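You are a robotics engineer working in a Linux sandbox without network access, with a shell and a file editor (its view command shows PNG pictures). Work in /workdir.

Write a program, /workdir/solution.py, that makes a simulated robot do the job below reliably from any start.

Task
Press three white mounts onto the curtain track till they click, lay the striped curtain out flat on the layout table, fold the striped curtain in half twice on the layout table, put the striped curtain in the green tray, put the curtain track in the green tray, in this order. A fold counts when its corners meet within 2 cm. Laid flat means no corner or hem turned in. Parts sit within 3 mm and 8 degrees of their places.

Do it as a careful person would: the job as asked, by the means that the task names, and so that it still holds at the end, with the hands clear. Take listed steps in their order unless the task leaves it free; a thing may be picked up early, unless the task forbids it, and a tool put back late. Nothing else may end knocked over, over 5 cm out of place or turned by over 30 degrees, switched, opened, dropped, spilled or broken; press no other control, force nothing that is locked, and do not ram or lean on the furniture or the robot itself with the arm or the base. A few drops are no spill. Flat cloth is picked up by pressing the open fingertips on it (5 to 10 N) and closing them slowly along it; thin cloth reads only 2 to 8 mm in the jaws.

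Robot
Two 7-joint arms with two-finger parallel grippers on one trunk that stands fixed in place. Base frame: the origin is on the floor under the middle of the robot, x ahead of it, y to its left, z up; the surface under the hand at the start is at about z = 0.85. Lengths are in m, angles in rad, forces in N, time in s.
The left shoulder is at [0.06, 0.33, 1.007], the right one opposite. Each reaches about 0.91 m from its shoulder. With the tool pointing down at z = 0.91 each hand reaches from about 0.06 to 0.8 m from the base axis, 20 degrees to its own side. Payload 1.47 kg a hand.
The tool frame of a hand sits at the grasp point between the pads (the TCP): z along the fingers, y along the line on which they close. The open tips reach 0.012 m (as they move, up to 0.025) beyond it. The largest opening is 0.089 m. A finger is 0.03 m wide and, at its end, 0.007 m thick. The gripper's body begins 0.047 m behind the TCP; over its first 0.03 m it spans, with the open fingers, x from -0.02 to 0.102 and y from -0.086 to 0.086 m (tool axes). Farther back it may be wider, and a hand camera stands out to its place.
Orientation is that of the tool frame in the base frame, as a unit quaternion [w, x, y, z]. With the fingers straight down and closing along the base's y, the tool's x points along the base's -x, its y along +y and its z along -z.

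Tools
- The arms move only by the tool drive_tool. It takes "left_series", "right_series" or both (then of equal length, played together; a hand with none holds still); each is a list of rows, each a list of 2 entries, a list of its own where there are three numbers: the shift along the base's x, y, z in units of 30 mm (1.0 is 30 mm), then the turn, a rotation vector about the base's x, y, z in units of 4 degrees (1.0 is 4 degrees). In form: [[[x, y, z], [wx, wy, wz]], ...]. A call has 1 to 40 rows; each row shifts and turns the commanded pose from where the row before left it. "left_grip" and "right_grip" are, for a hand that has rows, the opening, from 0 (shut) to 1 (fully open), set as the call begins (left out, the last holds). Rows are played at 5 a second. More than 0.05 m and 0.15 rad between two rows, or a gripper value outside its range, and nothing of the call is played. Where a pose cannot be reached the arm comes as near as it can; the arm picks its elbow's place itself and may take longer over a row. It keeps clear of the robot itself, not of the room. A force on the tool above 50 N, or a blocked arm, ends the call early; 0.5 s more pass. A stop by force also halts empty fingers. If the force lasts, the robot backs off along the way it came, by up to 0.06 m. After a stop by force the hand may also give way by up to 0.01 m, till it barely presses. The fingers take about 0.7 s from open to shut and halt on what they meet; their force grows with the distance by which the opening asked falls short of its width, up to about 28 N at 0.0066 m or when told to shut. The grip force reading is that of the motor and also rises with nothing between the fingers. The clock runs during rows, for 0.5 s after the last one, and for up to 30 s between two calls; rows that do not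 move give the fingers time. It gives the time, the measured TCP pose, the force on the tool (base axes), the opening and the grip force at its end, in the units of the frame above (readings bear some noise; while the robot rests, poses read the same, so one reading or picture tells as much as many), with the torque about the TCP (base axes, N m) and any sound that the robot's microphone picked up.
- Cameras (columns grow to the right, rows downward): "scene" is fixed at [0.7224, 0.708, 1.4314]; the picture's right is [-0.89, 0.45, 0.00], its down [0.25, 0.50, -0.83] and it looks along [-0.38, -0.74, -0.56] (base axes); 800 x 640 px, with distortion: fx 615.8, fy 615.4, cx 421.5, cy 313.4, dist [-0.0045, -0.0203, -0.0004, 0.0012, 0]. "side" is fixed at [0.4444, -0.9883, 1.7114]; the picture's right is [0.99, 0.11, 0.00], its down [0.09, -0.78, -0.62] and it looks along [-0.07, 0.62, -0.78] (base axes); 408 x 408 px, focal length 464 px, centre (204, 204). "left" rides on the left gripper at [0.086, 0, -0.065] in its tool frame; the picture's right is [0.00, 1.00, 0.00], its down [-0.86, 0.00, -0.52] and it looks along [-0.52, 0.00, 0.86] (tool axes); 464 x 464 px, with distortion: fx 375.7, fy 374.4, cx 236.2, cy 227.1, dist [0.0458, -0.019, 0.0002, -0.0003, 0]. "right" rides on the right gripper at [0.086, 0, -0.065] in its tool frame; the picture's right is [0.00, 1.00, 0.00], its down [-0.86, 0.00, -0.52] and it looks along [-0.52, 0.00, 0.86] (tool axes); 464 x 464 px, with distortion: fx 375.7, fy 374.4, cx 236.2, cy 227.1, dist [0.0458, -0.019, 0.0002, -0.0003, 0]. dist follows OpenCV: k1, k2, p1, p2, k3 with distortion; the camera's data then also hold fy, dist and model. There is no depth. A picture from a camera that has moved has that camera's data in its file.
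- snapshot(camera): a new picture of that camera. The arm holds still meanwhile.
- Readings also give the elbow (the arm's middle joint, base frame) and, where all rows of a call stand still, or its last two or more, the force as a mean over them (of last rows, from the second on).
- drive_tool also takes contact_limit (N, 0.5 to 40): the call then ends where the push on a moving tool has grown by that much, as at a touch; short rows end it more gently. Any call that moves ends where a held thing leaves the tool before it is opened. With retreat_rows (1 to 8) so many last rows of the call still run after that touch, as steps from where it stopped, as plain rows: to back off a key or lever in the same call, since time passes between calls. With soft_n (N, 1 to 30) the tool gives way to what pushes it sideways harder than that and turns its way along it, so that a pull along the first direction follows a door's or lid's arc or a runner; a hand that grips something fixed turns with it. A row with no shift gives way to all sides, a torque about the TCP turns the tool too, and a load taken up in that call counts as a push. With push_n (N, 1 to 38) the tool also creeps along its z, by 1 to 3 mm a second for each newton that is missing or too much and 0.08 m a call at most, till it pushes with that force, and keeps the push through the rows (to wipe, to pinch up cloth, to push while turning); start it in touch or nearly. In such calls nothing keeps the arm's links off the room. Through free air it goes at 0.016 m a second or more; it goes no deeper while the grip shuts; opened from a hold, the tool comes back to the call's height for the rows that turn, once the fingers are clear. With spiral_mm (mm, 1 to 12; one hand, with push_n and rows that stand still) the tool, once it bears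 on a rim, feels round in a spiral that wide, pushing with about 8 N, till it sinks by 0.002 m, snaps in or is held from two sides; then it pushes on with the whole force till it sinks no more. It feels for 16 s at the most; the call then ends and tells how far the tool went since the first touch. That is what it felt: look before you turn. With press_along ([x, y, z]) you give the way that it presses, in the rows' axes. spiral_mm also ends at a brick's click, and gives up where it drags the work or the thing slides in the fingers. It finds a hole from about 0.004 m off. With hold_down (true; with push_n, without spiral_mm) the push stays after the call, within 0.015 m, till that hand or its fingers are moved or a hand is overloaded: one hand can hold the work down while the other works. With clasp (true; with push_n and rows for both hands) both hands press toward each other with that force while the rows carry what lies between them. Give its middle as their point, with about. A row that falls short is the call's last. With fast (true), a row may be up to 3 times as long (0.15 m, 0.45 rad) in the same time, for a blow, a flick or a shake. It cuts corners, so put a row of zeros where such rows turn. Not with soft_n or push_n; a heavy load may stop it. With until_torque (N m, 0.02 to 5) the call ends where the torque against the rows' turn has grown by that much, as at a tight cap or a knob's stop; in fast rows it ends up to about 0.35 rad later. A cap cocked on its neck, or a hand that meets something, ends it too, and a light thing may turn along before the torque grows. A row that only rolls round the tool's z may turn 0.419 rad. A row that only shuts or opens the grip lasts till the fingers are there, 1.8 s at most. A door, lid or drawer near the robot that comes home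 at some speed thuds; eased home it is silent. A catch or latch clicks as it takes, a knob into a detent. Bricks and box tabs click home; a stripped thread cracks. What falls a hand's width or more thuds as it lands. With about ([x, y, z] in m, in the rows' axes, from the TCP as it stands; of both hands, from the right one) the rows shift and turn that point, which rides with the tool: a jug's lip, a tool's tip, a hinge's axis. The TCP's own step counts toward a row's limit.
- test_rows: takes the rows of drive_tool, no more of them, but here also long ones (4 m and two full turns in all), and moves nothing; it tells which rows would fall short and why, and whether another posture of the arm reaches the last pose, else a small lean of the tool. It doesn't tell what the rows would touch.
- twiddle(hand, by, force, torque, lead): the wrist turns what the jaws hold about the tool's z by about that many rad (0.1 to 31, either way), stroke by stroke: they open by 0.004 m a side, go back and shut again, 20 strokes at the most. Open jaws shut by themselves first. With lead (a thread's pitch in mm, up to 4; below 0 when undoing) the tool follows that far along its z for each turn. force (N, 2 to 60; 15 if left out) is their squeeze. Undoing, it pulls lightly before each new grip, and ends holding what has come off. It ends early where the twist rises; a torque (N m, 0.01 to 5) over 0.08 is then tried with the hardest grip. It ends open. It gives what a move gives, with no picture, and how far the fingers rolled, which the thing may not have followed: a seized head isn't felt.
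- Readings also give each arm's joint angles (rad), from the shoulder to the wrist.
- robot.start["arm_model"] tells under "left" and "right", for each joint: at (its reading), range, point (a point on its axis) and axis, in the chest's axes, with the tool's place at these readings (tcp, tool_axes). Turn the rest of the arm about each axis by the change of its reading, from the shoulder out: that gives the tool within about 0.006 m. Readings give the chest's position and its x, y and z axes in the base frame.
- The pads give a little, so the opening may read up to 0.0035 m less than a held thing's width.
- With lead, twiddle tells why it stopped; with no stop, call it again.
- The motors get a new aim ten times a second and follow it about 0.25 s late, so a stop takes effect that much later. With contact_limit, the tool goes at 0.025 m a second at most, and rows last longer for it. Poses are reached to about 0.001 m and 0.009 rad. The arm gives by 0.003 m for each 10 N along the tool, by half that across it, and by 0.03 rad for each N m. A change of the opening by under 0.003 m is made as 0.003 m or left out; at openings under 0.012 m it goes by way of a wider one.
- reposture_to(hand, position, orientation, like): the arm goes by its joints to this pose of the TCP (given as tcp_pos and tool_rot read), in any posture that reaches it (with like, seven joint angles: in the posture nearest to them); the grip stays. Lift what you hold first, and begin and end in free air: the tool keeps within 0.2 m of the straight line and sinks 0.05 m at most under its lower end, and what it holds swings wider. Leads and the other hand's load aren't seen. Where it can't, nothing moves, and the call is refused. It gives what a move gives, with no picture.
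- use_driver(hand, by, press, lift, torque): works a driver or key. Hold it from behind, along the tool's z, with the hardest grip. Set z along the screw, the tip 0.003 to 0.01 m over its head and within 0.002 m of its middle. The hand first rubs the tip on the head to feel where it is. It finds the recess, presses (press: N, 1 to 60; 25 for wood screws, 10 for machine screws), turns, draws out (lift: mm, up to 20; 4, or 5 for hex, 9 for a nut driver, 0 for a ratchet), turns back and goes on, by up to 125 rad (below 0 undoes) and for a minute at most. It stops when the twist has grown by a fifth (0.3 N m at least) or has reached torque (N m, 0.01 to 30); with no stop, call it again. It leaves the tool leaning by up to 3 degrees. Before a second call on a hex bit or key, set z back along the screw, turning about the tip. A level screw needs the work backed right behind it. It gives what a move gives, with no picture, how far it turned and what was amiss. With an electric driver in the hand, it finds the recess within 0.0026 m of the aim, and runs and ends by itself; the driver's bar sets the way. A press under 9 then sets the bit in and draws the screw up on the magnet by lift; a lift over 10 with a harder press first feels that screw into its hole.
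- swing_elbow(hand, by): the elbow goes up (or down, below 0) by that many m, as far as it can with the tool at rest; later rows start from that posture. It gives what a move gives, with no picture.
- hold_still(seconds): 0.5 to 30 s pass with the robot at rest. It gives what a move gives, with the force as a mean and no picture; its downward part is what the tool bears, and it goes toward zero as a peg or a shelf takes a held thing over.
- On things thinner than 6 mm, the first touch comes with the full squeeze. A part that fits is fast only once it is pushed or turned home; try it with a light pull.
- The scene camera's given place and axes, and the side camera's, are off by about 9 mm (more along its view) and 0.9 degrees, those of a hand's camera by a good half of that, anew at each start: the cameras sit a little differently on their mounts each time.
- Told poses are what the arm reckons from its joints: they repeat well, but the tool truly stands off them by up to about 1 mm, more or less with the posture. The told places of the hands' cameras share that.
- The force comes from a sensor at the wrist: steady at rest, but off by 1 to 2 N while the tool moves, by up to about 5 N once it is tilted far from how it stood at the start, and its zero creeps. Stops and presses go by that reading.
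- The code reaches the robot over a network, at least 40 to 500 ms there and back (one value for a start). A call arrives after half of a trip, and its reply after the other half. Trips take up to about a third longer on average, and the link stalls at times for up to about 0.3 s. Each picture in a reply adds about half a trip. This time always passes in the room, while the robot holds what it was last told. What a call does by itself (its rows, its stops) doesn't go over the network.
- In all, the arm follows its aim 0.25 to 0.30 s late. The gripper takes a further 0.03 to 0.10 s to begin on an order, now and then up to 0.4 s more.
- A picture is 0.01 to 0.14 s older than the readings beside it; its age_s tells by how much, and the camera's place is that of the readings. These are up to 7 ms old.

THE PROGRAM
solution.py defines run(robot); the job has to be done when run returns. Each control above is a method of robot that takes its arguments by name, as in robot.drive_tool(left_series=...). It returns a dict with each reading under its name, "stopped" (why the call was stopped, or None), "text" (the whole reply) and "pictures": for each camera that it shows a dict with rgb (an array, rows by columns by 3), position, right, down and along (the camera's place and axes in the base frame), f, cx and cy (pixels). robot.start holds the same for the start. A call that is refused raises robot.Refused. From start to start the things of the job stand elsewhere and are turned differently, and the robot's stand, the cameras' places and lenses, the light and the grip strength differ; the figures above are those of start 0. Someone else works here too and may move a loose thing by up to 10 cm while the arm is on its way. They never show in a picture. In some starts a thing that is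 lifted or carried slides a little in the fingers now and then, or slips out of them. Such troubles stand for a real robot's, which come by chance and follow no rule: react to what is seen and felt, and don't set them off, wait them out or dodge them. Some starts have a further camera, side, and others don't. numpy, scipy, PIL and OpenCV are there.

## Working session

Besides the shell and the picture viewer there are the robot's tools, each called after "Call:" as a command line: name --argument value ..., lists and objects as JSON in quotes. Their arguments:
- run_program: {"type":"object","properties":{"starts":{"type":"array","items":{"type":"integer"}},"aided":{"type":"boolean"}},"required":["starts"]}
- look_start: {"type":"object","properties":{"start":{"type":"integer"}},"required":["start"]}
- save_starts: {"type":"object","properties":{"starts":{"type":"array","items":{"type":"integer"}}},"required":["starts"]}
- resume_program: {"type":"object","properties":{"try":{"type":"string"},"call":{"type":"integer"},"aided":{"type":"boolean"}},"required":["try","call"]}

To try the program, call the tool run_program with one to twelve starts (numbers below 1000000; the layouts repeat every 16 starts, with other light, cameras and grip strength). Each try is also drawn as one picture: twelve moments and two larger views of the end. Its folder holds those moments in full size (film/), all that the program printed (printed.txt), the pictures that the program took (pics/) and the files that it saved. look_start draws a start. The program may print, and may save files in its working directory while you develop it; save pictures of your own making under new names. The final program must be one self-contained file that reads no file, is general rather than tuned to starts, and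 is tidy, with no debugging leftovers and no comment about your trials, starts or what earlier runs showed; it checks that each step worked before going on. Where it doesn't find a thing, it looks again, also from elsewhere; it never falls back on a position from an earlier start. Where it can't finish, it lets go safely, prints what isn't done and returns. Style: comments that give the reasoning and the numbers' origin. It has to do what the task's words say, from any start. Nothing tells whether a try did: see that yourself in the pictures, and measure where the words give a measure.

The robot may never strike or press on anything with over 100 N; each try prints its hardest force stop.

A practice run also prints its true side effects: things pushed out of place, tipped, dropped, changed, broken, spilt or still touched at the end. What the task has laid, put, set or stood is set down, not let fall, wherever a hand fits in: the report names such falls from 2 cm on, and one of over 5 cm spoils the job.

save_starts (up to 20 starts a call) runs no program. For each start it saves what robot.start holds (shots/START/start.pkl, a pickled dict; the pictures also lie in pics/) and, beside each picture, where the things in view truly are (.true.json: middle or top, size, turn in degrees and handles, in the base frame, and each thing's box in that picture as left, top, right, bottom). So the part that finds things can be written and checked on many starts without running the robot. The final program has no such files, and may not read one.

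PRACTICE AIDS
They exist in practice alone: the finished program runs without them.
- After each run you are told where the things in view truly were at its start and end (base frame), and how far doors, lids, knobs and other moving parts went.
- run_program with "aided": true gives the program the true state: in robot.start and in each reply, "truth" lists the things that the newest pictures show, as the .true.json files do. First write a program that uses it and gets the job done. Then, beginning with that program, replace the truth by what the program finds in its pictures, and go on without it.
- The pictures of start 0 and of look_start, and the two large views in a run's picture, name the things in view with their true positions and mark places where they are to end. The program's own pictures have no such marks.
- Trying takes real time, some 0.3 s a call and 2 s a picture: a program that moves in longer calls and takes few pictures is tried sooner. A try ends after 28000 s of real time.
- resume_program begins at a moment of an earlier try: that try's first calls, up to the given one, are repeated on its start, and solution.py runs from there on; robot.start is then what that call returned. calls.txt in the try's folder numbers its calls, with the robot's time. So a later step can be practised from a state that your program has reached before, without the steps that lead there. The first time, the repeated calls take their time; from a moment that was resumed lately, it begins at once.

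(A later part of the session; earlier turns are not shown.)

View /workdir/view/m.png

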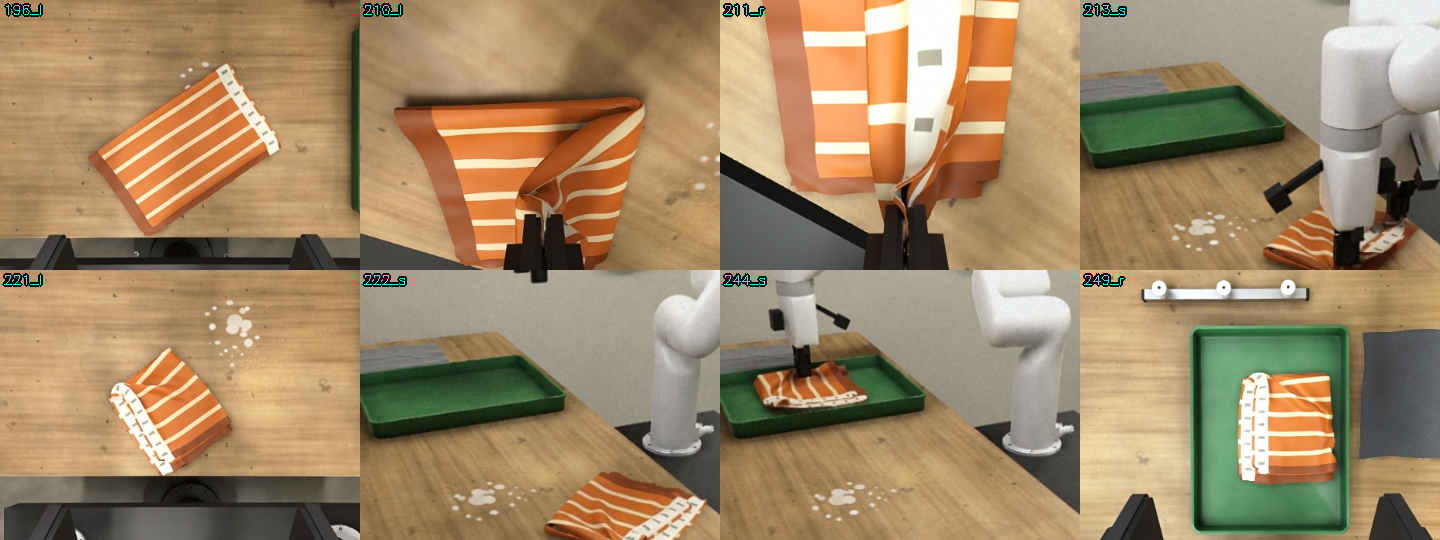

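```bash
cd /workdir && ls prog dev && wc -l prog/*.py && cat prog/10_base.py prog/20_pictures.py
```

```text
dev:
build.sh
cal_test.py
counter
jaw.py
last.py
ls.py
mk_state.py
off.py
pm.py
sc.py
stages.py
t1.py
t10.py
t11.py
t12.py
t13.py
t2.py
t3.py
t4.py
t5.py
t6.py
t7.py
t8.py
t9.py
var1.py
var2.py
var3.py
var4.py
var5.py
var6.py
var7.py
wrap.py
z.py

prog:
10_base.py
20_pictures.py
30_parts.py
40_cloth.py
50_arms.py
60_track.py
70_curtain.py
80_run.py
  124 prog/10_base.py
  190 prog/20_pictures.py
  166 prog/30_parts.py
  177 prog/40_cloth.py
  140 prog/50_arms.py
  306 prog/60_track.py
  345 prog/70_curtain.py
   14 prog/80_run.py
 1462 total
"""Fit three mounts to a curtain track, lay out and fold a curtain, and put both in the tray.

All looking is done with the two hand cameras, which are first calibrated on the grain of the
table. Every step is a loop of look, act, look again, so whatever slips or is moved is simply
found anew. Sizes of things were measured in the pictures; those of the robot are from its data.
"""
import math
from dataclasses import dataclass, replace

import cv2
import numpy as np
from scipy.optimize import least_squares
from scipy.spatial.transform import Rotation

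PI = math.pi
HANDS = ('left', 'right')
SIDE = {'left': 1, 'right': -1}
OTHER = {'left': 'right', 'right': 'left'}
SHOULDER = {'left': np.array([0.06, 0.33, 1.007]), 'right': np.array([0.06, -0.33, 1.007])}
OPEN = 0.089                        # widest opening of the jaws
TIP = 0.025                         # fingertips beyond the TCP with the jaws nearly shut
TABLE = 0.85

MOUNT_HEIGHT, MOUNT_HEAD = 0.022, 0.026
TRACK_LENGTH, TRACK_WIDTH, TRACK_TOP = 0.312, 0.018, TABLE + 0.012
STUD_PITCH, STUD_HEIGHT, STUD_WIDTH = 0.115, 0.008, 0.0055
CLOTH_LONG, CLOTH_SHORT = 0.40, 0.32    # the white tape runs along a long edge
TRAY_SIZE, TRAY_RIM, TRAY_FLOOR = (0.37, 0.28), TABLE + 0.035, TABLE + 0.004


class GiveUp(Exception):
    """A step could not be done, even after trying again."""


# ---------------------------------------------------------------------------------- geometry

def wrap(angle):
    return (angle + PI) % (2 * PI) - PI


def unit(angle):
    return np.array([math.cos(angle), math.sin(angle)])


def heading(v):
    return math.atan2(v[1], v[0])


def norm(v):
    return np.linalg.norm(v, axis=-1)


def normal(v):
    """The level vector turned a quarter turn to the left."""
    return np.array([-v[1], v[0]])


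def at_height(xy, z):
    xy = np.asarray(xy, float)[..., :2]
    return np.concatenate([xy, np.full(xy.shape[:-1] + (1,), z)], -1)


@dataclass
class Pose:
    """A tool pose. At yaw 0 the fingers point down and the camera is on the robot's side; the
    tool is then tilted so that the fingers point along `lean`, whose length is the angle."""
    p: np.ndarray
    yaw: float
    lean: np.ndarray = (0.0, 0.0)

    def __post_init__(self):
        self.p, self.lean = np.array(self.p, float), np.array(self.lean, float)

    def axes(self):
        tilt = Rotation.from_rotvec([self.lean[1], -self.lean[0], 0])
        return (tilt * Rotation.from_rotvec([0, 0, self.yaw])).as_matrix() @ np.diag([-1., 1., -1.])

    def toward(self, other, t):
        return Pose(self.p + t * (other.p - self.p), self.yaw + t * (other.yaw - self.yaw),
                    self.lean + t * (other.lean - self.lean))

    def at(self, p):
        return replace(self, p=p)

    def z(self, z):
        return self.at(at_height(self.p, z))

    def up(self, dz):
        return self.z(self.p[2] + dz)

    def drawn_back(self, distance):
        """Moved back along the fingers."""
        return self.at(self.p - distance * self.axes()[:, 2])


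def azimuth(hand, p):
    return heading(np.asarray(p)[:2] - SHOULDER[hand][:2])


def legal(hand, pose):
    """The same pose with its yaw in the one turn that the last joint allows. That turn begins
    at the arm's azimuth; crossing its end would swing the elbow down onto the table."""
    start = azimuth(hand, pose.p)
    return replace(pose, yaw=start + SIDE[hand] * ((SIDE[hand] * (pose.yaw - start)) % (2 * PI)))


def yaw_room(hand, pose):
    """How far the last joint is from its limit, in rad."""
    return abs(wrap(pose.yaw - azimuth(hand, pose.p)))


def reach_room(hand, pose):
    """Reach to spare, in m. By the arm model the wrist centre lies 0.247 behind the TCP and
    0.076 toward the shoulder, and gets at most 0.649 from the shoulder."""
    along = pose.axes()[:, 2]
    wrist = pose.p - 0.247 * along - SHOULDER[hand]
    outward = wrist - along * (wrist @ along)
    return 0.649 - norm(wrist - 0.076 * outward / norm(outward))


def feasible(hand, *poses):
    return all(reach_room(hand, p) > 0.008 and yaw_room(hand, p) > 0.45 for p in poses)


# ---------------------------------------------------------------------------------- pictures

class Picture:
    """A hand camera's picture, with its geometry and its colours relative to the table's wood.

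    Colour is kept as log(R/G) and log(G/B): these hardly change in shadow, and taking off the
    wood's own values removes the camera's colour cast.
    """

    def __init__(self, data, tool, opening, error=np.zeros(6)):
        self.told = np.array(data['position'], float), np.array(
            [data['right'], data['down'], data['along']], float).T
        self.lens = np.array([[data['f'], 0, data['cx']],
                              [0, data.get('fy', data['f']), data['cy']], [0, 0, 1]], float)
        self.dist = np.array(data.get('dist', [0] * 5), float)
        self.tool, self.opening = tool, opening
        self.correct(error)
        rgb = cv2.GaussianBlur(np.asarray(data['rgb'], np.float32), (0, 0), 0.7) + 4
        self.light = np.log(rgb.mean(2))
        red, yellow = np.log(rgb[..., 0] / rgb[..., 1]), np.log(rgb[..., 1] / rgb[..., 2])
        # Wood reads about (0.22, 0.35) and fills most of any view; home in on its own value.
        wood = np.array([0.22, 0.35])
        for spread in (0.2, 0.12, 0.08):
            near = (abs(red - wood[0]) < spread) & (abs(yellow - wood[1]) < 1.4 * spread)
            if near.any():
                wood = np.median(red[near]), np.median(yellow[near])
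        self.red, self.yellow = red - np.float32(wood[0]), yellow - np.float32(wood[1])
        self.light -= np.median(self.light[near] if near.any() else self.light)

    def correct(self, error):
        """Apply the camera's mounting error: a shift and a turn in its own axes."""
        position, axes = self.told
        self.position = position + axes @ error[:3]
        self.axes = axes @ Rotation.from_rotvec(error[3:]).as_matrix()

    def pixel(self, points):
        q = (np.asarray(points, float) - self.position) @ self.axes
        depth = np.maximum(q[..., 2], 1e-3)
        x, y = q[..., 0] / depth, q[..., 1] / depth
        k1, k2, p1, p2, k3 = self.dist
        r2 = np.minimum(x * x + y * y, 1.5)     # the lens model only holds inside the picture
        gain = 1 + r2 * (k1 + r2 * (k2 + r2 * k3))
        u = x * gain + 2 * p1 * x * y + p2 * (r2 + 2 * x * x)
        v = y * gain + p1 * (r2 + 2 * y * y) + 2 * p2 * x * y
        return np.stack([u, v], -1) * np.diag(self.lens)[:2] + self.lens[:2, 2]

    def point(self, pixels, z):
        """Where the rays of these pixels (n by 2) meet the level z."""
        flat = cv2.undistortPoints(np.asarray(pixels, float)[:, None], self.lens, self.dist)[:, 0]
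        rays = at_height(flat, 1.0) @ self.axes.T
        return (self.position + rays * (z - self.position[2]) / rays[:, 2:])[:, :2]

    def clear(self):
        """1 where the view is not hidden by the hand's own fingers and their links."""
        mask = np.ones(self.light.shape, np.uint8)
        half, tip = self.opening / 2, TIP + 0.001 - 1.64 * self.opening ** 2
        for side in (-1, 1):
            hull = [[x, side * y, z] for x in (-0.016, 0.016) for y, z in (
                (half - 0.001, tip), (half + 0.009, tip), (half - 0.001, -0.05),
                (half + 0.018, tip - 0.03), (half + 0.045, -0.05))]
            outline = self.pixel(self.tool.p + np.array(hull) @ self.tool.axes().T)
            cv2.fillConvexPoly(mask, cv2.convexHull(outline.round().astype(np.int32)), 0)
        return mask


class Plan:
    """Pictures redrawn from straight above on the level z, in a grid that is turned by `turn`
    about `origin`. Each cell comes from the picture that sees it most steeply."""

    def __init__(self, pictures, z, cell, origin, half_size, turn=0.0):
        self.cell, self.origin = cell, np.asarray(origin, float)[:2]
        self.frame = np.array([unit(turn), normal(unit(turn))])
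        self.middle = np.round(np.broadcast_to(half_size, 2) / cell).astype(int)
        shape = tuple(2 * self.middle + 1)
        self.xy = self.place(np.stack(np.indices(shape), -1))
        self.light, self.red, self.yellow = np.zeros((3,) + shape, np.float32)
        best = np.full(shape, np.inf)
        for picture in pictures:
            uv = picture.pixel(at_height(self.xy, z)).astype(np.float32)
            warp = lambda image: cv2.remap(image, uv[..., 0], uv[..., 1], cv2.INTER_LINEAR)
            off = norm(self.xy - picture.position[:2])
            use = (warp(picture.clear().astype(np.float32)) > 0.99) & (off < best)
            best[use] = off[use]
            for name in ('light', 'red', 'yellow'):
                getattr(self, name)[use] = warp(getattr(picture, name))[use]
        self.seen = np.isfinite(best)
        # White, grey and black read about (-0.17, -0.27): `pale` is 1 there and 0 on wood.
        self.pale = -(self.red + self.yellow) / 0.44
        self.wood = self.seen & (abs(self.red) < 0.11) & (abs(self.pale) < 0.55) \
            & (self.light > -1.1)
        self.grey = np.clip((self.pale - 0.3) / 0.4, 0, 1) * self.seen \
            * (self.pale < 2) * (self.red > -0.42) * (self.red < 0.05)

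    def place(self, index):
        return self.origin + (np.asarray(index) - self.middle) * self.cell @ self.frame

    def index(self, xy):
        return (np.asarray(xy)[..., :2] - self.origin) @ self.frame.T / self.cell + self.middle

    def sample(self, image, xy):
        index = self.index(xy).astype(np.float32)
        rows = index.reshape(-1, index.shape[-2] if index.ndim > 1 else 1, 2)
        values = cv2.remap(image.astype(np.float32), rows[..., 1], rows[..., 0], cv2.INTER_LINEAR)
        return values.reshape(index.shape[:-1])

    def morph(self, mask, operation, diameter):
        size = int(round(diameter / self.cell)) | 1
        disc = cv2.getStructuringElement(cv2.MORPH_ELLIPSE, (size, size))
        return cv2.morphologyEx(mask.astype(np.uint8), operation, disc) > 0

    def opened(self, mask, diameter):
        return self.morph(mask, cv2.MORPH_OPEN, diameter)

    def closed(self, mask, diameter):
        return self.morph(mask, cv2.MORPH_CLOSE, diameter)

    def distance(self, mask):
        """Distance from each cell to the mask, in m."""
        return cv2.distanceTransform((~mask).astype(np.uint8), cv2.DIST_L2, 5) * self.cell

    def blurred(self, image, sigma):
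        return cv2.GaussianBlur(image.astype(np.float32), (0, 0), sigma / self.cell)


def peak(scores):
    """The index of the highest score, to a fraction of a cell, and that score."""
    top = np.unravel_index(scores.argmax(), scores.shape)
    index = np.array(top, float)
    for axis, i in enumerate(top):
        if 0 < i < scores.shape[axis] - 1:
            low, mid, high = (scores[top[:axis] + (i + k,) + top[axis + 1:]] for k in (-1, 0, 1))
            index[axis] += 0.5 * (low - high) / min(low - 2 * mid + high, -1e-9)
    return index, scores[top]


def largest(mask):
    count, labels, stats, _ = cv2.connectedComponentsWithStats(mask.astype(np.uint8))
    return labels == 1 + np.argmax(stats[1:, cv2.CC_STAT_AREA]) if count > 1 else mask


def match_grain(pictures, search):
    """Spots of the table's grain seen in two pictures: (i, j, pixels in i, pixels in j)."""
    half, plans = 16, []       # patches of 33 mm hold a knot or two
    for picture in pictures:
        plan = Plan([picture], TABLE, 0.001, (0.52, 0.05), (0.33, 0.5))
        grain = plan.blurred(plan.light, 0.001) - plan.blurred(plan.light, 0.004)
        flat = plan.distance(plan.opened(~plan.wood, 0.005)) > 0.022
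        plans.append((grain, flat))
    reach, matches = half + search, []
    inner = np.zeros_like(flat)
    inner[reach:-reach, reach:-reach] = True
    for i, (grain, flat) in enumerate(plans):
        for j, (other, other_flat) in enumerate(plans[:i]):
            spots = cv2.goodFeaturesToTrack(grain, 40, 0.01, 15, blockSize=7,
                                            mask=(flat & other_flat & inner).astype(np.uint8))
            pairs = []
            for col, row in [] if spots is None else spots[:, 0].astype(int):
                cut = lambda image, n: image[row - n:row + n + 1, col - n:col + n + 1]
                shift, score = peak(cv2.matchTemplate(cut(other, reach), cut(grain, half),
                                                      cv2.TM_CCOEFF_NORMED))
                if score > 0.7 and abs(shift - search).max() < search:
                    pairs.append([[row, col], [row, col] + shift - search])
            if len(pairs) > 2:
                spots = at_height(plan.place(pairs), TABLE)
                matches.append((i, j, pictures[i].pixel(spots[:, 0]),
                                pictures[j].pixel(spots[:, 1])))
    return matches


def camera_errors(shots):
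    """Mounting errors of the hand cameras that make all (hand, picture) agree about the table."""
    pictures = [picture for _, picture in shots]
    spread = np.tile([0.005] * 3 + [0.009] * 3, 2)      # as the robot's data give it

    def misfit(errors):
        for hand, picture in shots:
            picture.correct(errors.reshape(2, 6)[HANDS.index(hand)])
        gaps = [(pictures[i].point(a, TABLE) - pictures[j].point(b, TABLE)).ravel() / 0.0005
                for i, j, a, b in matches]
        return np.concatenate(gaps + [errors / spread])

    errors = np.zeros(12)
    for search in (28, 5):                              # mm: first wide, then fine
        matches = match_grain(pictures, search)
        for loss in ('soft_l1', 'cauchy'):
            errors = least_squares(misfit, errors, loss=loss, x_scale=spread).x
        misfit(errors)
    return dict(zip(HANDS, errors.reshape(2, 6)))
```

```bash
cd /workdir && cat prog/50_arms.py prog/70_curtain.py
```

```text
# ---------------------------------------------------------------------------------- moving

PARK = {hand: Pose([0.33, 0.45 * SIDE[hand], 1.1], PI) for hand in HANDS}
CLEAR = 0.965       # TCP height at which the fingertips pass over the heaped curtain (7 cm high)


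def overhead(xy, z):
    """The pose whose camera, set at 0.54 rad to the fingers, looks straight down on xy."""
    return Pose([xy[0] - 0.04, xy[1], z], PI, (0.54, 0))


class Arms:
    """The robot, moved by poses instead of rows, with calibrated pictures."""

    def __init__(self, robot):
        self.robot, self.readings = robot, robot.start
        self.errors = {hand: np.zeros(6) for hand in HANDS}
        self.clicks = 0         # mounts heard to snap on, less those heard to pop off

    def call(self, control, **arguments):
        """Work a control; returns why it was stopped, or None."""
        reply = getattr(self.robot, control)(**arguments)
        for line in reply['text'].splitlines():
            if 'heard:' in line:
                self.clicks += line.count('snap') - line.count('pop')
        self.readings = {**self.readings, **reply}
        return reply['stopped']

    def pose(self, hand):
        p = self.readings[f'{hand}_tcp_pos']
        axes = Rotation.from_quat(np.roll(self.readings[f'{hand}_tool_rot'], -1)).as_matrix()
        slant = max(norm(axes[:2, 2]), 1e-9)
        lean = axes[:2, 2] / slant * math.atan2(slant, -axes[2, 2])
        yaw = -heading((Pose(p, 0, lean).axes().T @ axes)[:, 0])
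        # The last joint tells in which turn the yaw lies.
        rough = azimuth(hand, p) + SIDE[hand] * (self.readings[f'{hand}_joint angles'][6] + PI)
        return Pose(p, rough + wrap(yaw - rough), lean)

    def width(self, hand):
        return self.readings[f'{hand}_grip_width']

    def holds(self, hand, least, most):
        return least < self.width(hand) < most and self.readings[f'{hand}_grip_force'] > 12

    def look(self, hand):
        self.call('snapshot', camera=hand)
        return Picture(self.readings['pictures'][hand], self.pose(hand), self.width(hand),
                       self.errors[hand])

    def move(self, paths, opening=None, step=0.04, turn=0.13, rest=0, **options):
        """Lead one or both hands through their poses, in rows of at most `step` and `turn`,
        and add `rest` rows that stand still. Returns why it was stopped, or None."""
        legs = {hand: [self.pose(hand)] + (path if isinstance(path, list) else [path])
                for hand, path in paths.items()}
        rows = {hand: [] for hand in paths}
        for stage in zip(*(zip(poses, poses[1:]) for poses in legs.values())):
            count = math.ceil(max(max(norm(b.p - a.p) / step, 1e-6,
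                                      math.hypot(b.yaw - a.yaw, norm(b.lean - a.lean)) / turn)
                                  for a, b in stage))
            for hand, (a, b) in zip(legs, stage):
                poses = [a.toward(b, i / count) for i in range(count + 1)]
                for old, new in zip(poses, poses[1:]):
                    spin = Rotation.from_matrix(new.axes() @ old.axes().T).as_rotvec(degrees=True)
                    rows[hand].append([((new.p - old.p) / 0.03).tolist(), (spin / 4).tolist()])
        for hand in rows:
            rows[hand] += [[[0, 0, 0], [0, 0, 0]]] * rest
            if opening is not None:
                options[f'{hand}_grip'] = opening / OPEN
        for first in range(0, len(rows[hand]), 40):
            series = {f'{hand}_series': rows[hand][first:first + 40] for hand in rows}
            stopped = self.call('drive_tool', **series, **options)
            if stopped:
                return stopped
        return None

    def stay(self, hands, opening=None, rest=1, **options):
        """Work the jaws or press without moving."""
        return self.move({hand: [] for hand in hands}, opening, rest=rest, **options)

    def arrived(self, goals, within):
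        return all(norm(self.pose(hand).p - goal.p) < within
                   and abs(wrap(self.pose(hand).yaw - goal.yaw)) < 0.1 for hand, goal in goals.items())

    def settle(self, goals, within):
        """Move to the goals and take out what the arms fall short by."""
        for _ in range(3):
            if self.arrived(goals, within):
                break
            self.move(goals, rest=1)
        return self.arrived(goals, within)

    def rise(self, z=CLEAR):
        low = {hand: self.pose(hand).z(z) for hand in HANDS if self.pose(hand).p[2] < z - 0.005}
        if low:
            self.move(low)

    def travel(self, goals, opening=OPEN):
        """Take empty hands up, across and down to their goals; a hand without one makes room."""
        ends = {hand: legal(hand, goals.get(hand, PARK[hand])) for hand in HANDS}
        self.rise()
        self.move({hand: end.z(max(end.p[2], CLEAR)) for hand, end in ends.items()}, opening,
                  step=0.07, turn=0.28, rest=1, fast=True)
        for hand in HANDS:
            self.unwind(hand, ends[hand])
        return self.settle({hand: ends[hand] for hand in goals}, 0.004)

    def unwind(self, hand, pose):
        """Bring the elbow back above the line from shoulder to wrist. Left to itself it drifts
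        round the shoulder, till it hangs low over the table or the first joint is at its limit."""
        if abs(self.readings[f'{hand}_joint angles'][2]) < 1.1:
            return
        # On the way the tool may sink by 0.05 m.
        here, pose = self.pose(hand), pose.z(max(pose.p[2], CLEAR + 0.04))
        if here.p[2] < CLEAR + 0.035:
            self.move({hand: here.z(pose.p[2])})
        turn = azimuth(hand, pose.p)
        try:
            self.call('reposture_to', hand=hand, position=pose.p.tolist(),
                      orientation=np.roll(Rotation.from_matrix(pose.axes()).as_quat(), 1).tolist(),
                      like=[-SIDE[hand] * turn, 0, 0, 1.8, 0, 1.2, SIDE[hand] * (pose.yaw - turn) - PI])
        except self.robot.Refused:
            self.call('swing_elbow', hand=hand, by=0.15)

    def calibrate(self):
        """Look at the bare middle of the table from several sides and heights."""
        shots = [(hand, self.look(hand)) for hand in HANDS]
        for view in (lambda side: Pose([0.5, 0.16 * side, 0.99], 0.0),
                     lambda side: Pose([0.52, 0.16 * side, 0.99], PI),
                     lambda side: overhead((0.52, 0.2 * side), 1.25)):
            self.travel({hand: view(SIDE[hand]) for hand in HANDS})
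            shots += [(hand, self.look(hand)) for hand in HANDS]
        self.errors = camera_errors(shots)

    def survey(self, attempt=0):
        """Both cameras' pictures of the table, each attempt from another place."""
        x, y = [(0.52, 0.27), (0.6, 0.2), (0.44, 0.36), (0.56, 0.4)][attempt % 4]
        self.travel({hand: overhead((x, y * SIDE[hand]), 1.26) for hand in HANDS})
        return [self.look(hand) for hand in HANDS]


# ---------------------------------------------------------------------------------- the curtain

PINCH_Z = TABLE + 0.029     # the fingertips are just above flat cloth
STRADDLE = 0.04             # opening for a pinch: one finger on the cloth, one on the bare table
BITE = 0.01                 # how far inside both edges a corner is pinched
FLAP = 0.028                # a corner that is brushed out ends this far ahead of the fingertips
PLY = 0.002                 # height of a layer of cloth


@dataclass
class Pinch:
    """A pinch at one end of an edge. The jaws take an arch of cloth, with the tip hanging down."""
    pose: Pose
    along: float        # the direction in which the edge leaves it
    lies: int           # 1: the cloth lies to the left of that direction, -1: right, 0: unknown

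    @staticmethod
    def across(corner, k, bite=BITE):
        """Across a corner, for its edge k. Only a small triangle then stands in the jaws, and
        the hem between two such pinches cannot flop over."""
        along, other = corner.edges[k], corner.edges[1 - k]
        return Pinch(Pose(at_height(corner.xy + bite * (along + other), PINCH_Z), heading(along - other)),
                     heading(along), int(np.sign(normal(along) @ other)))


@dataclass
class Edge:
    """An edge held by both corners. The jaws stay parallel to cloth that hangs, and turn by an
    eighth either way to follow the corners' diagonals when it trails."""
    middle: np.ndarray      # between the two TCPs
    direction: float        # from the right hand to the left
    gap: float
    trail: float            # 1: the cloth lies to the left of that direction, -1: right, 0: hangs

    def pose(self, hand, turns=0):
        """`turns` counts the half turns by which the hand differs from having its camera outside."""
        side = SIDE[hand]
        # Hands that are close together lean apart, or a camera between them would touch.
        lean = -side * 0.2 * (self.gap < 0.19) * (1 - self.trail ** 2) * unit(self.direction)
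        return Pose(self.middle + at_height(side * self.gap / 2 * unit(self.direction) - TIP * lean, 0),
                    self.direction + PI * (side > 0) + side * self.trail * PI / 4 + PI * turns, lean)

    def toward(self, other, t):
        return Edge(*(a + t * (b - a) for a, b in zip(vars(self).values(), vars(other).values())))

    def ahead(self):
        """The level direction away from the trailing cloth."""
        return -np.sign(self.trail) * normal(unit(self.direction))

    def moved(self, ahead, height, trail=1.0):
        """Shifted ahead, with the fingertips that high, and a share of the jaws' turn."""
        return replace(self, trail=trail * self.trail, middle=at_height(
            self.middle[:2] + ahead * self.ahead(), TABLE + TIP + height))


@dataclass
class Hold:
    """A way for the two hands to take an edge."""
    cost: float
    length: float
    poses: dict
    turns: dict         # as in Edge.pose
    trails: dict        # as Edge.trail, for each hand's own pinch

    def through(self, *edges):
        return {hand: [edge.pose(hand, self.turns[hand]) for edge in edges] for hand in HANDS}


def holds(pinches, length, cost=0.0):
    """The ways in which both arms can take these two pinches and then hold them side by side."""
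    hanging = Edge(np.array([0.4, 0, 0.9]), PI / 2, length, 0)
    for pair in (dict(zip(HANDS, pinches)), dict(zip(HANDS, pinches[::-1]))):
        turn = wrap(PI / 2 - heading(pair['left'].pose.p - pair['right'].pose.p))
        poses, turns = {}, {}
        for hand, pinch in pair.items():
            # The edge has to end up running straight across to the other hand.
            change = wrap(pinch.along - pinch.pose.yaw) + turn \
                + wrap(-SIDE[hand] * PI / 2 - pinch.along - turn)
            for extra in (PI, 0):
                start = legal(hand, replace(pinch.pose, yaw=pinch.pose.yaw + extra))
                count = round((start.yaw + change - hanging.pose(hand).yaw) / PI)
                end = hanging.pose(hand, count)
                if feasible(hand, start, end) and abs(legal(hand, end).yaw - end.yaw) < 1:
                    poses[hand], turns[hand] = start, count
        if len(turns) == 2 and abs(turn) < 1.9:
            yield Hold(cost + 0.2 * abs(turn), length, poses, turns,
                       {hand: -SIDE[hand] * pair[hand].lies for hand in HANDS})


class CurtainWork:
    """Laying out, folding and stowing the striped curtain."""

    def __init__(self, arms, table):
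        self.arms, self.table = arms, table
        self.near = table.plan.xy[table.to_curtain == 0].mean(0)

    def look(self):
        """The curtain from above, with the hands clear of it."""
        for attempt in range(4):
            self.arms.travel({'left': overhead((min(self.near[0] - 0.08, 0.46), self.near[1]), 1.33)})
            cloth = Cloth([self.arms.look('left')], self.near, self.table)
            if not cloth.found:
                cloth = Cloth(self.arms.survey(attempt), (0.5, 0), self.table)
            if cloth.found:
                self.near = cloth.centre
                if cloth.whole or attempt:
                    return cloth
        raise GiveUp('the curtain is nowhere to be seen')

    def holding(self, hands):
        return all(0.0006 < self.arms.width(hand) < 0.02 for hand in hands)

    def pinch(self, poses, opening=STRADDLE, shift=None):
        """Take the cloth at these poses; if a hand gets none, all let go."""
        arms = self.arms
        if not arms.travel({hand: pose.z(0.945) for hand, pose in poses.items()}, opening):
            return False
        arms.move({hand: legal(hand, pose) for hand, pose in poses.items()}, step=0.03)
        arms.stay(poses, rest=2, push_n=7)
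        if shift is None:
            arms.stay(poses, 0, rest=2, push_n=7)
        else:
            for gap in np.linspace(opening, 0, 5)[1:]:
                arms.move({hand: arms.pose(hand).at(arms.pose(hand).p + at_height(shift / 4, 0)) for hand in poses}, gap, push_n=7)
        arms.move({hand: arms.pose(hand).up(0.008) for hand in poses}, rest=2)
        if not self.holding(poses):
            self.release(poses)
            return False
        return True

    def release(self, hands):
        """Open wide, so that the arch in the jaws can spread, and lift the hands away."""
        self.arms.stay(hands, 0.06)
        self.arms.rise()

    def pat(self, poses):
        """Press with shut fingertips where the cloth was pinched, for it keeps the arch."""
        self.arms.stay(poses, 0)
        self.arms.move({hand: pose.z(PINCH_Z + 0.002) for hand, pose in poses.items()}, step=0.02)
        self.arms.stay(poses, rest=4, push_n=6)
        self.arms.rise()

    def lead(self, paths, **options):
        """Move the held cloth; if it slips from a hand, lower it and let go."""
        self.arms.move(paths, step=0.03, **options)
        if self.holding(paths):
            return True
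        self.arms.move({hand: self.arms.pose(hand).z(PINCH_Z + 0.02) for hand in paths})
        self.release(paths)
        return False

    def held_edge(self, trail=0):
        left, right = (self.arms.pose(hand).p for hand in HANDS)
        return Edge((left + right) / 2, heading(left - right), norm((left - right)[:2]), trail)

    # -- laying out

    def lay_flat(self):
        for _ in range(10):
            cloth = self.look()
            if cloth.flaw() < 0.015:
                return cloth
            ways = list(self.lay_holds(cloth))
            if ways:
                self.lay(min(ways, key=lambda hold: hold.cost))
            else:
                self.drag(cloth)
        raise GiveUp('the curtain is not flat')

    def drag(self, cloth):
        """Draw the heap out by the right end of its tape, which frees the two left corners."""
        ends = cloth.tape_ends()
        start = ends[0] if ends else cloth.centre
        goal = np.array([min(self.table.edge + 0.29, 0.46), -0.18])
        if start[1] < -0.1:
            start, goal = ends[1] if ends else start, np.array([0.5, 0.3])
        pose = Pose(at_height(start, PINCH_Z), PI / 2)
        if self.pinch({'left': pose}, 0.035):
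            here = self.arms.pose('left')
            if self.lead({'left': [here.z(0.905), here.at(at_height(goal, 0.905))]}):
                self.release(['left'])

    @staticmethod
    def lay_holds(cloth):
        """Ways to lift the curtain by an edge; a straight, short edge is the best."""
        corners = cloth.corners()
        for i, a in enumerate(corners):
            for b in corners[:i]:
                gap = norm(b.xy - a.xy)
                toward = (b.xy - a.xy) / gap
                ka, kb = np.argmax(np.array(a.edges) @ toward), np.argmax(np.array(b.edges) @ -toward)
                bent = 2 - a.edges[ka] @ toward + b.edges[kb] @ toward
                tapes = (a.tape is not None) + (b.tape is not None)
                length = CLOTH_SHORT if tapes == 1 else CLOTH_LONG
                fits = all(c.tape is None or (c.tape == k) == (tapes == 2) for c, k in ((a, ka), (b, kb)))
                if fits and 0.14 < gap < length + 0.025 and bent < 1:
                    yield from holds([Pinch.across(a, ka), Pinch.across(b, kb)], length,
                                     bent + (tapes != 1))
        ends = cloth.tape_ends()
        if ends and norm(ends[1] - ends[0]) > 0.25:
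            along = heading(ends[1] - ends[0])
            yield from holds([Pinch(Pose(at_height(xy, PINCH_Z), along + k * PI), along + k * PI, 0)
                              for k, xy in enumerate(ends)], CLOTH_LONG, 3)

    def lay(self, hold):
        """Lift the curtain by an edge till it hangs free, pull that edge straight, and draw it
        forward and down so that the rest trails out flat behind."""
        arms, drop = self.arms, CLOTH_LONG + CLOTH_SHORT - hold.length
        if not self.pinch(hold.poses):
            return
        # A long edge goes to the left, which brings the short edge at its right within reach.
        foot = Edge(np.array([min(self.table.edge + 0.07, 0.28), 0.1 * (drop < hold.length), 0]), PI / 2,
                    max(min(self.held_edge().gap, hold.length - 4 * BITE) - 0.01, 0.2), 1)
        paths = hold.through(foot.moved(0, drop - 0.05, 0), foot.moved(-0.05, drop + 0.01, 0))
        if not self.lead({hand: [arms.pose(hand).z(0.95)] + paths[hand] for hand in HANDS}):
            return
        arms.move(hold.through(replace(foot, gap=hold.length).moved(-0.05, drop + 0.01, 0)),
                  contact_limit=3)
        foot.gap = self.held_edge().gap - 0.004
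        arms.move(hold.through(foot.moved(-0.05, drop + 0.01, 0)), rest=2)
        end = foot.moved(drop - BITE, 0.012)
        if self.lead(hold.through(foot.moved(drop - 0.14, 0.055, 0.5), end)):
            self.brush_out(hold, end)
            self.release(HANDS)
        self.near = foot.middle[:2] + (drop / 2, 0)

    def brush_out(self, hold, edge, height=0.005):
        """A corner that has been turned over since it was pinched would stay turned in. Let go
        of it low down and brush it out with the finger that is behind it."""
        hands = [hand for hand in HANDS if hold.trails[hand] == -edge.trail]
        low = hold.through(edge.moved(0, height), replace(edge, gap=edge.gap + 2 * FLAP).moved(FLAP, height))
        if hands:
            self.arms.move({hand: low[hand][0] for hand in hands})
            self.arms.stay(hands, 0.02)
            self.arms.move({hand: low[hand][1] for hand in hands}, step=0.01)
            self.arms.move({hand: low[hand][1].up(0.02) for hand in hands})

    # -- folding

    @staticmethod
    def fold_holds(cloth, trail, bite):
        """Ways to take a short side of the flat or folded curtain so that it trails as asked."""
        box = cloth.quadrangle()[0]
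        corners = [Corner(xy, [(other - xy) / norm(other - xy) for other in (box[(k + 1) % 4], box[k - 1])])
                   for k, xy in enumerate(box)]
        for k in range(4):
            length = norm(box[k] - box[k - 1])
            if length < norm(box[k - 1] - box[k - 2]):
                pinches = [Pinch.across(corners[k - 1], 0, bite), Pinch.across(corners[k], 1, bite)]
                yield from (hold for hold in holds(pinches, length) if hold.trails['left'] == trail)

    def lower_edge(self, foot, hold):
        """Hover 8 cm short of the edge that lies at about `foot`, and see where its corners are."""
        if not self.lead(hold.through(foot.moved(-0.08, 0.1, 0)), rest=1):
            return None
        corners = {}
        for hand in HANDS:
            inward = -SIDE[hand] * unit(foot.direction)
            guess = Corner(foot.pose(hand).p[:2] - 0.015 * inward, [-foot.ahead(), inward])
            corners[hand] = find_corner(self.arms.look(hand), guess, self.table)
        return replace(foot, middle=at_height(sum(corners.values()) / 2, 0),
                       direction=heading(corners['left'] - corners['right']))

    def first_fold(self, cloth):
        """Lift the curtain by its near side till it hangs, lay its lower half out, and bring the
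        upper half back over it. The held side is never turned over, so its corners fall where
        the fingers are. It is laid askew, so that both hands have room for the second fold."""
        ways = list(self.fold_holds(cloth, -1, BITE))
        if not ways:
            return
        hold, drop = min(ways, key=lambda hold: hold.cost), CLOTH_LONG
        if not self.pinch(hold.poses):
            return
        start = self.held_edge(-1).moved(-0.02, 0.06)
        foot = Edge(np.array([self.table.edge + 0.118, -0.06, 0]), PI / 2 + 0.6, start.gap - 0.002, -1)
        self.near = foot.moved(-drop / 4, 0).middle[:2]
        up = [start.toward(foot.moved(0.02, drop + 0.005, 0), t) for t in np.linspace(0, 1, 5)]
        # A little more than half is laid, so that the way back peels it up under tension.
        out = [foot.moved(-0.35 * drop, 0.66 * drop, 0), foot.moved(-0.62 * drop, 0.33 * drop, 0)]
        if self.lead(hold.through(*up), rest=4) and self.lead(hold.through(*out)):
            end = self.lower_edge(foot, hold)
            if end and self.lead(hold.through(end.moved(-BITE - 0.01, 0.04),
                                              replace(end, gap=end.gap - 0.004).moved(-BITE, 0.014))):
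                self.release(HANDS)
                self.pat({hand: self.arms.pose(hand) for hand in HANDS})

    def second_fold(self, cloth):
        """Fold the right half over the left. Two layers would part if they hung."""
        ways = list(self.fold_holds(cloth, 1, BITE2))
        if not ways:
            return
        hold, drop = min(ways, key=lambda hold: hold.cost), CLOTH_SHORT
        inward = normal(hold.poses['left'].p - hold.poses['right'].p)
        if not self.pinch(hold.poses, 0.052, 0.02 * inward / norm(inward)):
            return
        start = self.held_edge(1)
        start.gap -= 0.004
        foot = replace(start.moved(0.036 - drop, 0), trail=-1)
        self.near = foot.moved(-drop / 4, 0).middle[:2]
        # The arc is 0.35 of the length high: at a half, the lower part would be lifted too.
        if self.lead(hold.through(start.moved(-0.015, 0.045), start.moved(-0.06, 0.095, 0.5), start.moved(-0.13, 0.112, 0))):
            end = self.lower_edge(foot, hold)
            if end and self.lead(hold.through(end.moved(-0.05, 0.06, 0.6), end.moved(-0.034, 0.02))):
                see(self.arms, 'held')
                self.brush_out(hold, end.moved(-0.034, 0.02), 0.011)
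                self.release(HANDS)

    def fold_twice(self, cloth):
        self.first_fold(cloth)
        self.second_fold(self.look())
        return self.look()

    def into_tray(self, cloth):
        arms = self.arms
        tray = find_tray(look_at_tray(arms), (0.46, -0.48))
        if tray is None:
            raise GiveUp('the tray is nowhere to be seen')
        centre, angle = tray
        box = cloth.quadrangle()[0]
        first = np.argmin([(a + b)[1] for a, b in zip(box, np.roll(box, -1, 0))])
        a, b = np.roll(box, -first, 0)[:2]
        inward = normal(b - a) / norm(b - a)
        across = normal(unit(angle))
        if self.pinch({'right': Pose(at_height((a + b) / 2 + 0.008 * inward, PINCH_Z), heading(b - a))}, 0.04, 0.02 * inward):
            start = arms.pose('right')
            end = centre - 0.1 * across
            # A curve that sets out sideways and comes in square to the tray's side.
            knots = [start.p[:2], start.p[:2] - 0.05 * inward, centre + 0.26 * across, centre + 0.14 * across]
            points = [(1 - t) ** 3 * knots[0] + 3 * t * (1 - t) ** 2 * knots[1] + 3 * t * t * (1 - t) * knots[2] + t ** 3 * knots[3]
                      for t in np.linspace(0, 1, 12)][1:] + list(np.linspace(knots[3], end, 9))[1:]
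            path, axle, yaw = [], start.p[:2] + 0.1 * inward, start.yaw
            for xy in points:
                axle = xy + 0.1 * (axle - xy) / norm(axle - xy)
                yaw = start.yaw + wrap(heading(axle - xy) - heading(inward))
                height = np.interp((xy - centre) @ across, [-0.1, 0.03, 0.1, 0.17, 0.24], [0.02, 0.055, 0.085, 0.085, 0.02])
                path.append(Pose(at_height(xy, TABLE + TIP + height), yaw))
            for k in range(0, len(path), 4):
                arms.move({'right': path[k:k + 4]}, step=0.03); see(arms, 'tow')
            self.release(['right'])
        return Track(centre + 0.105 * across, angle)


BITE2 = 0.016
```

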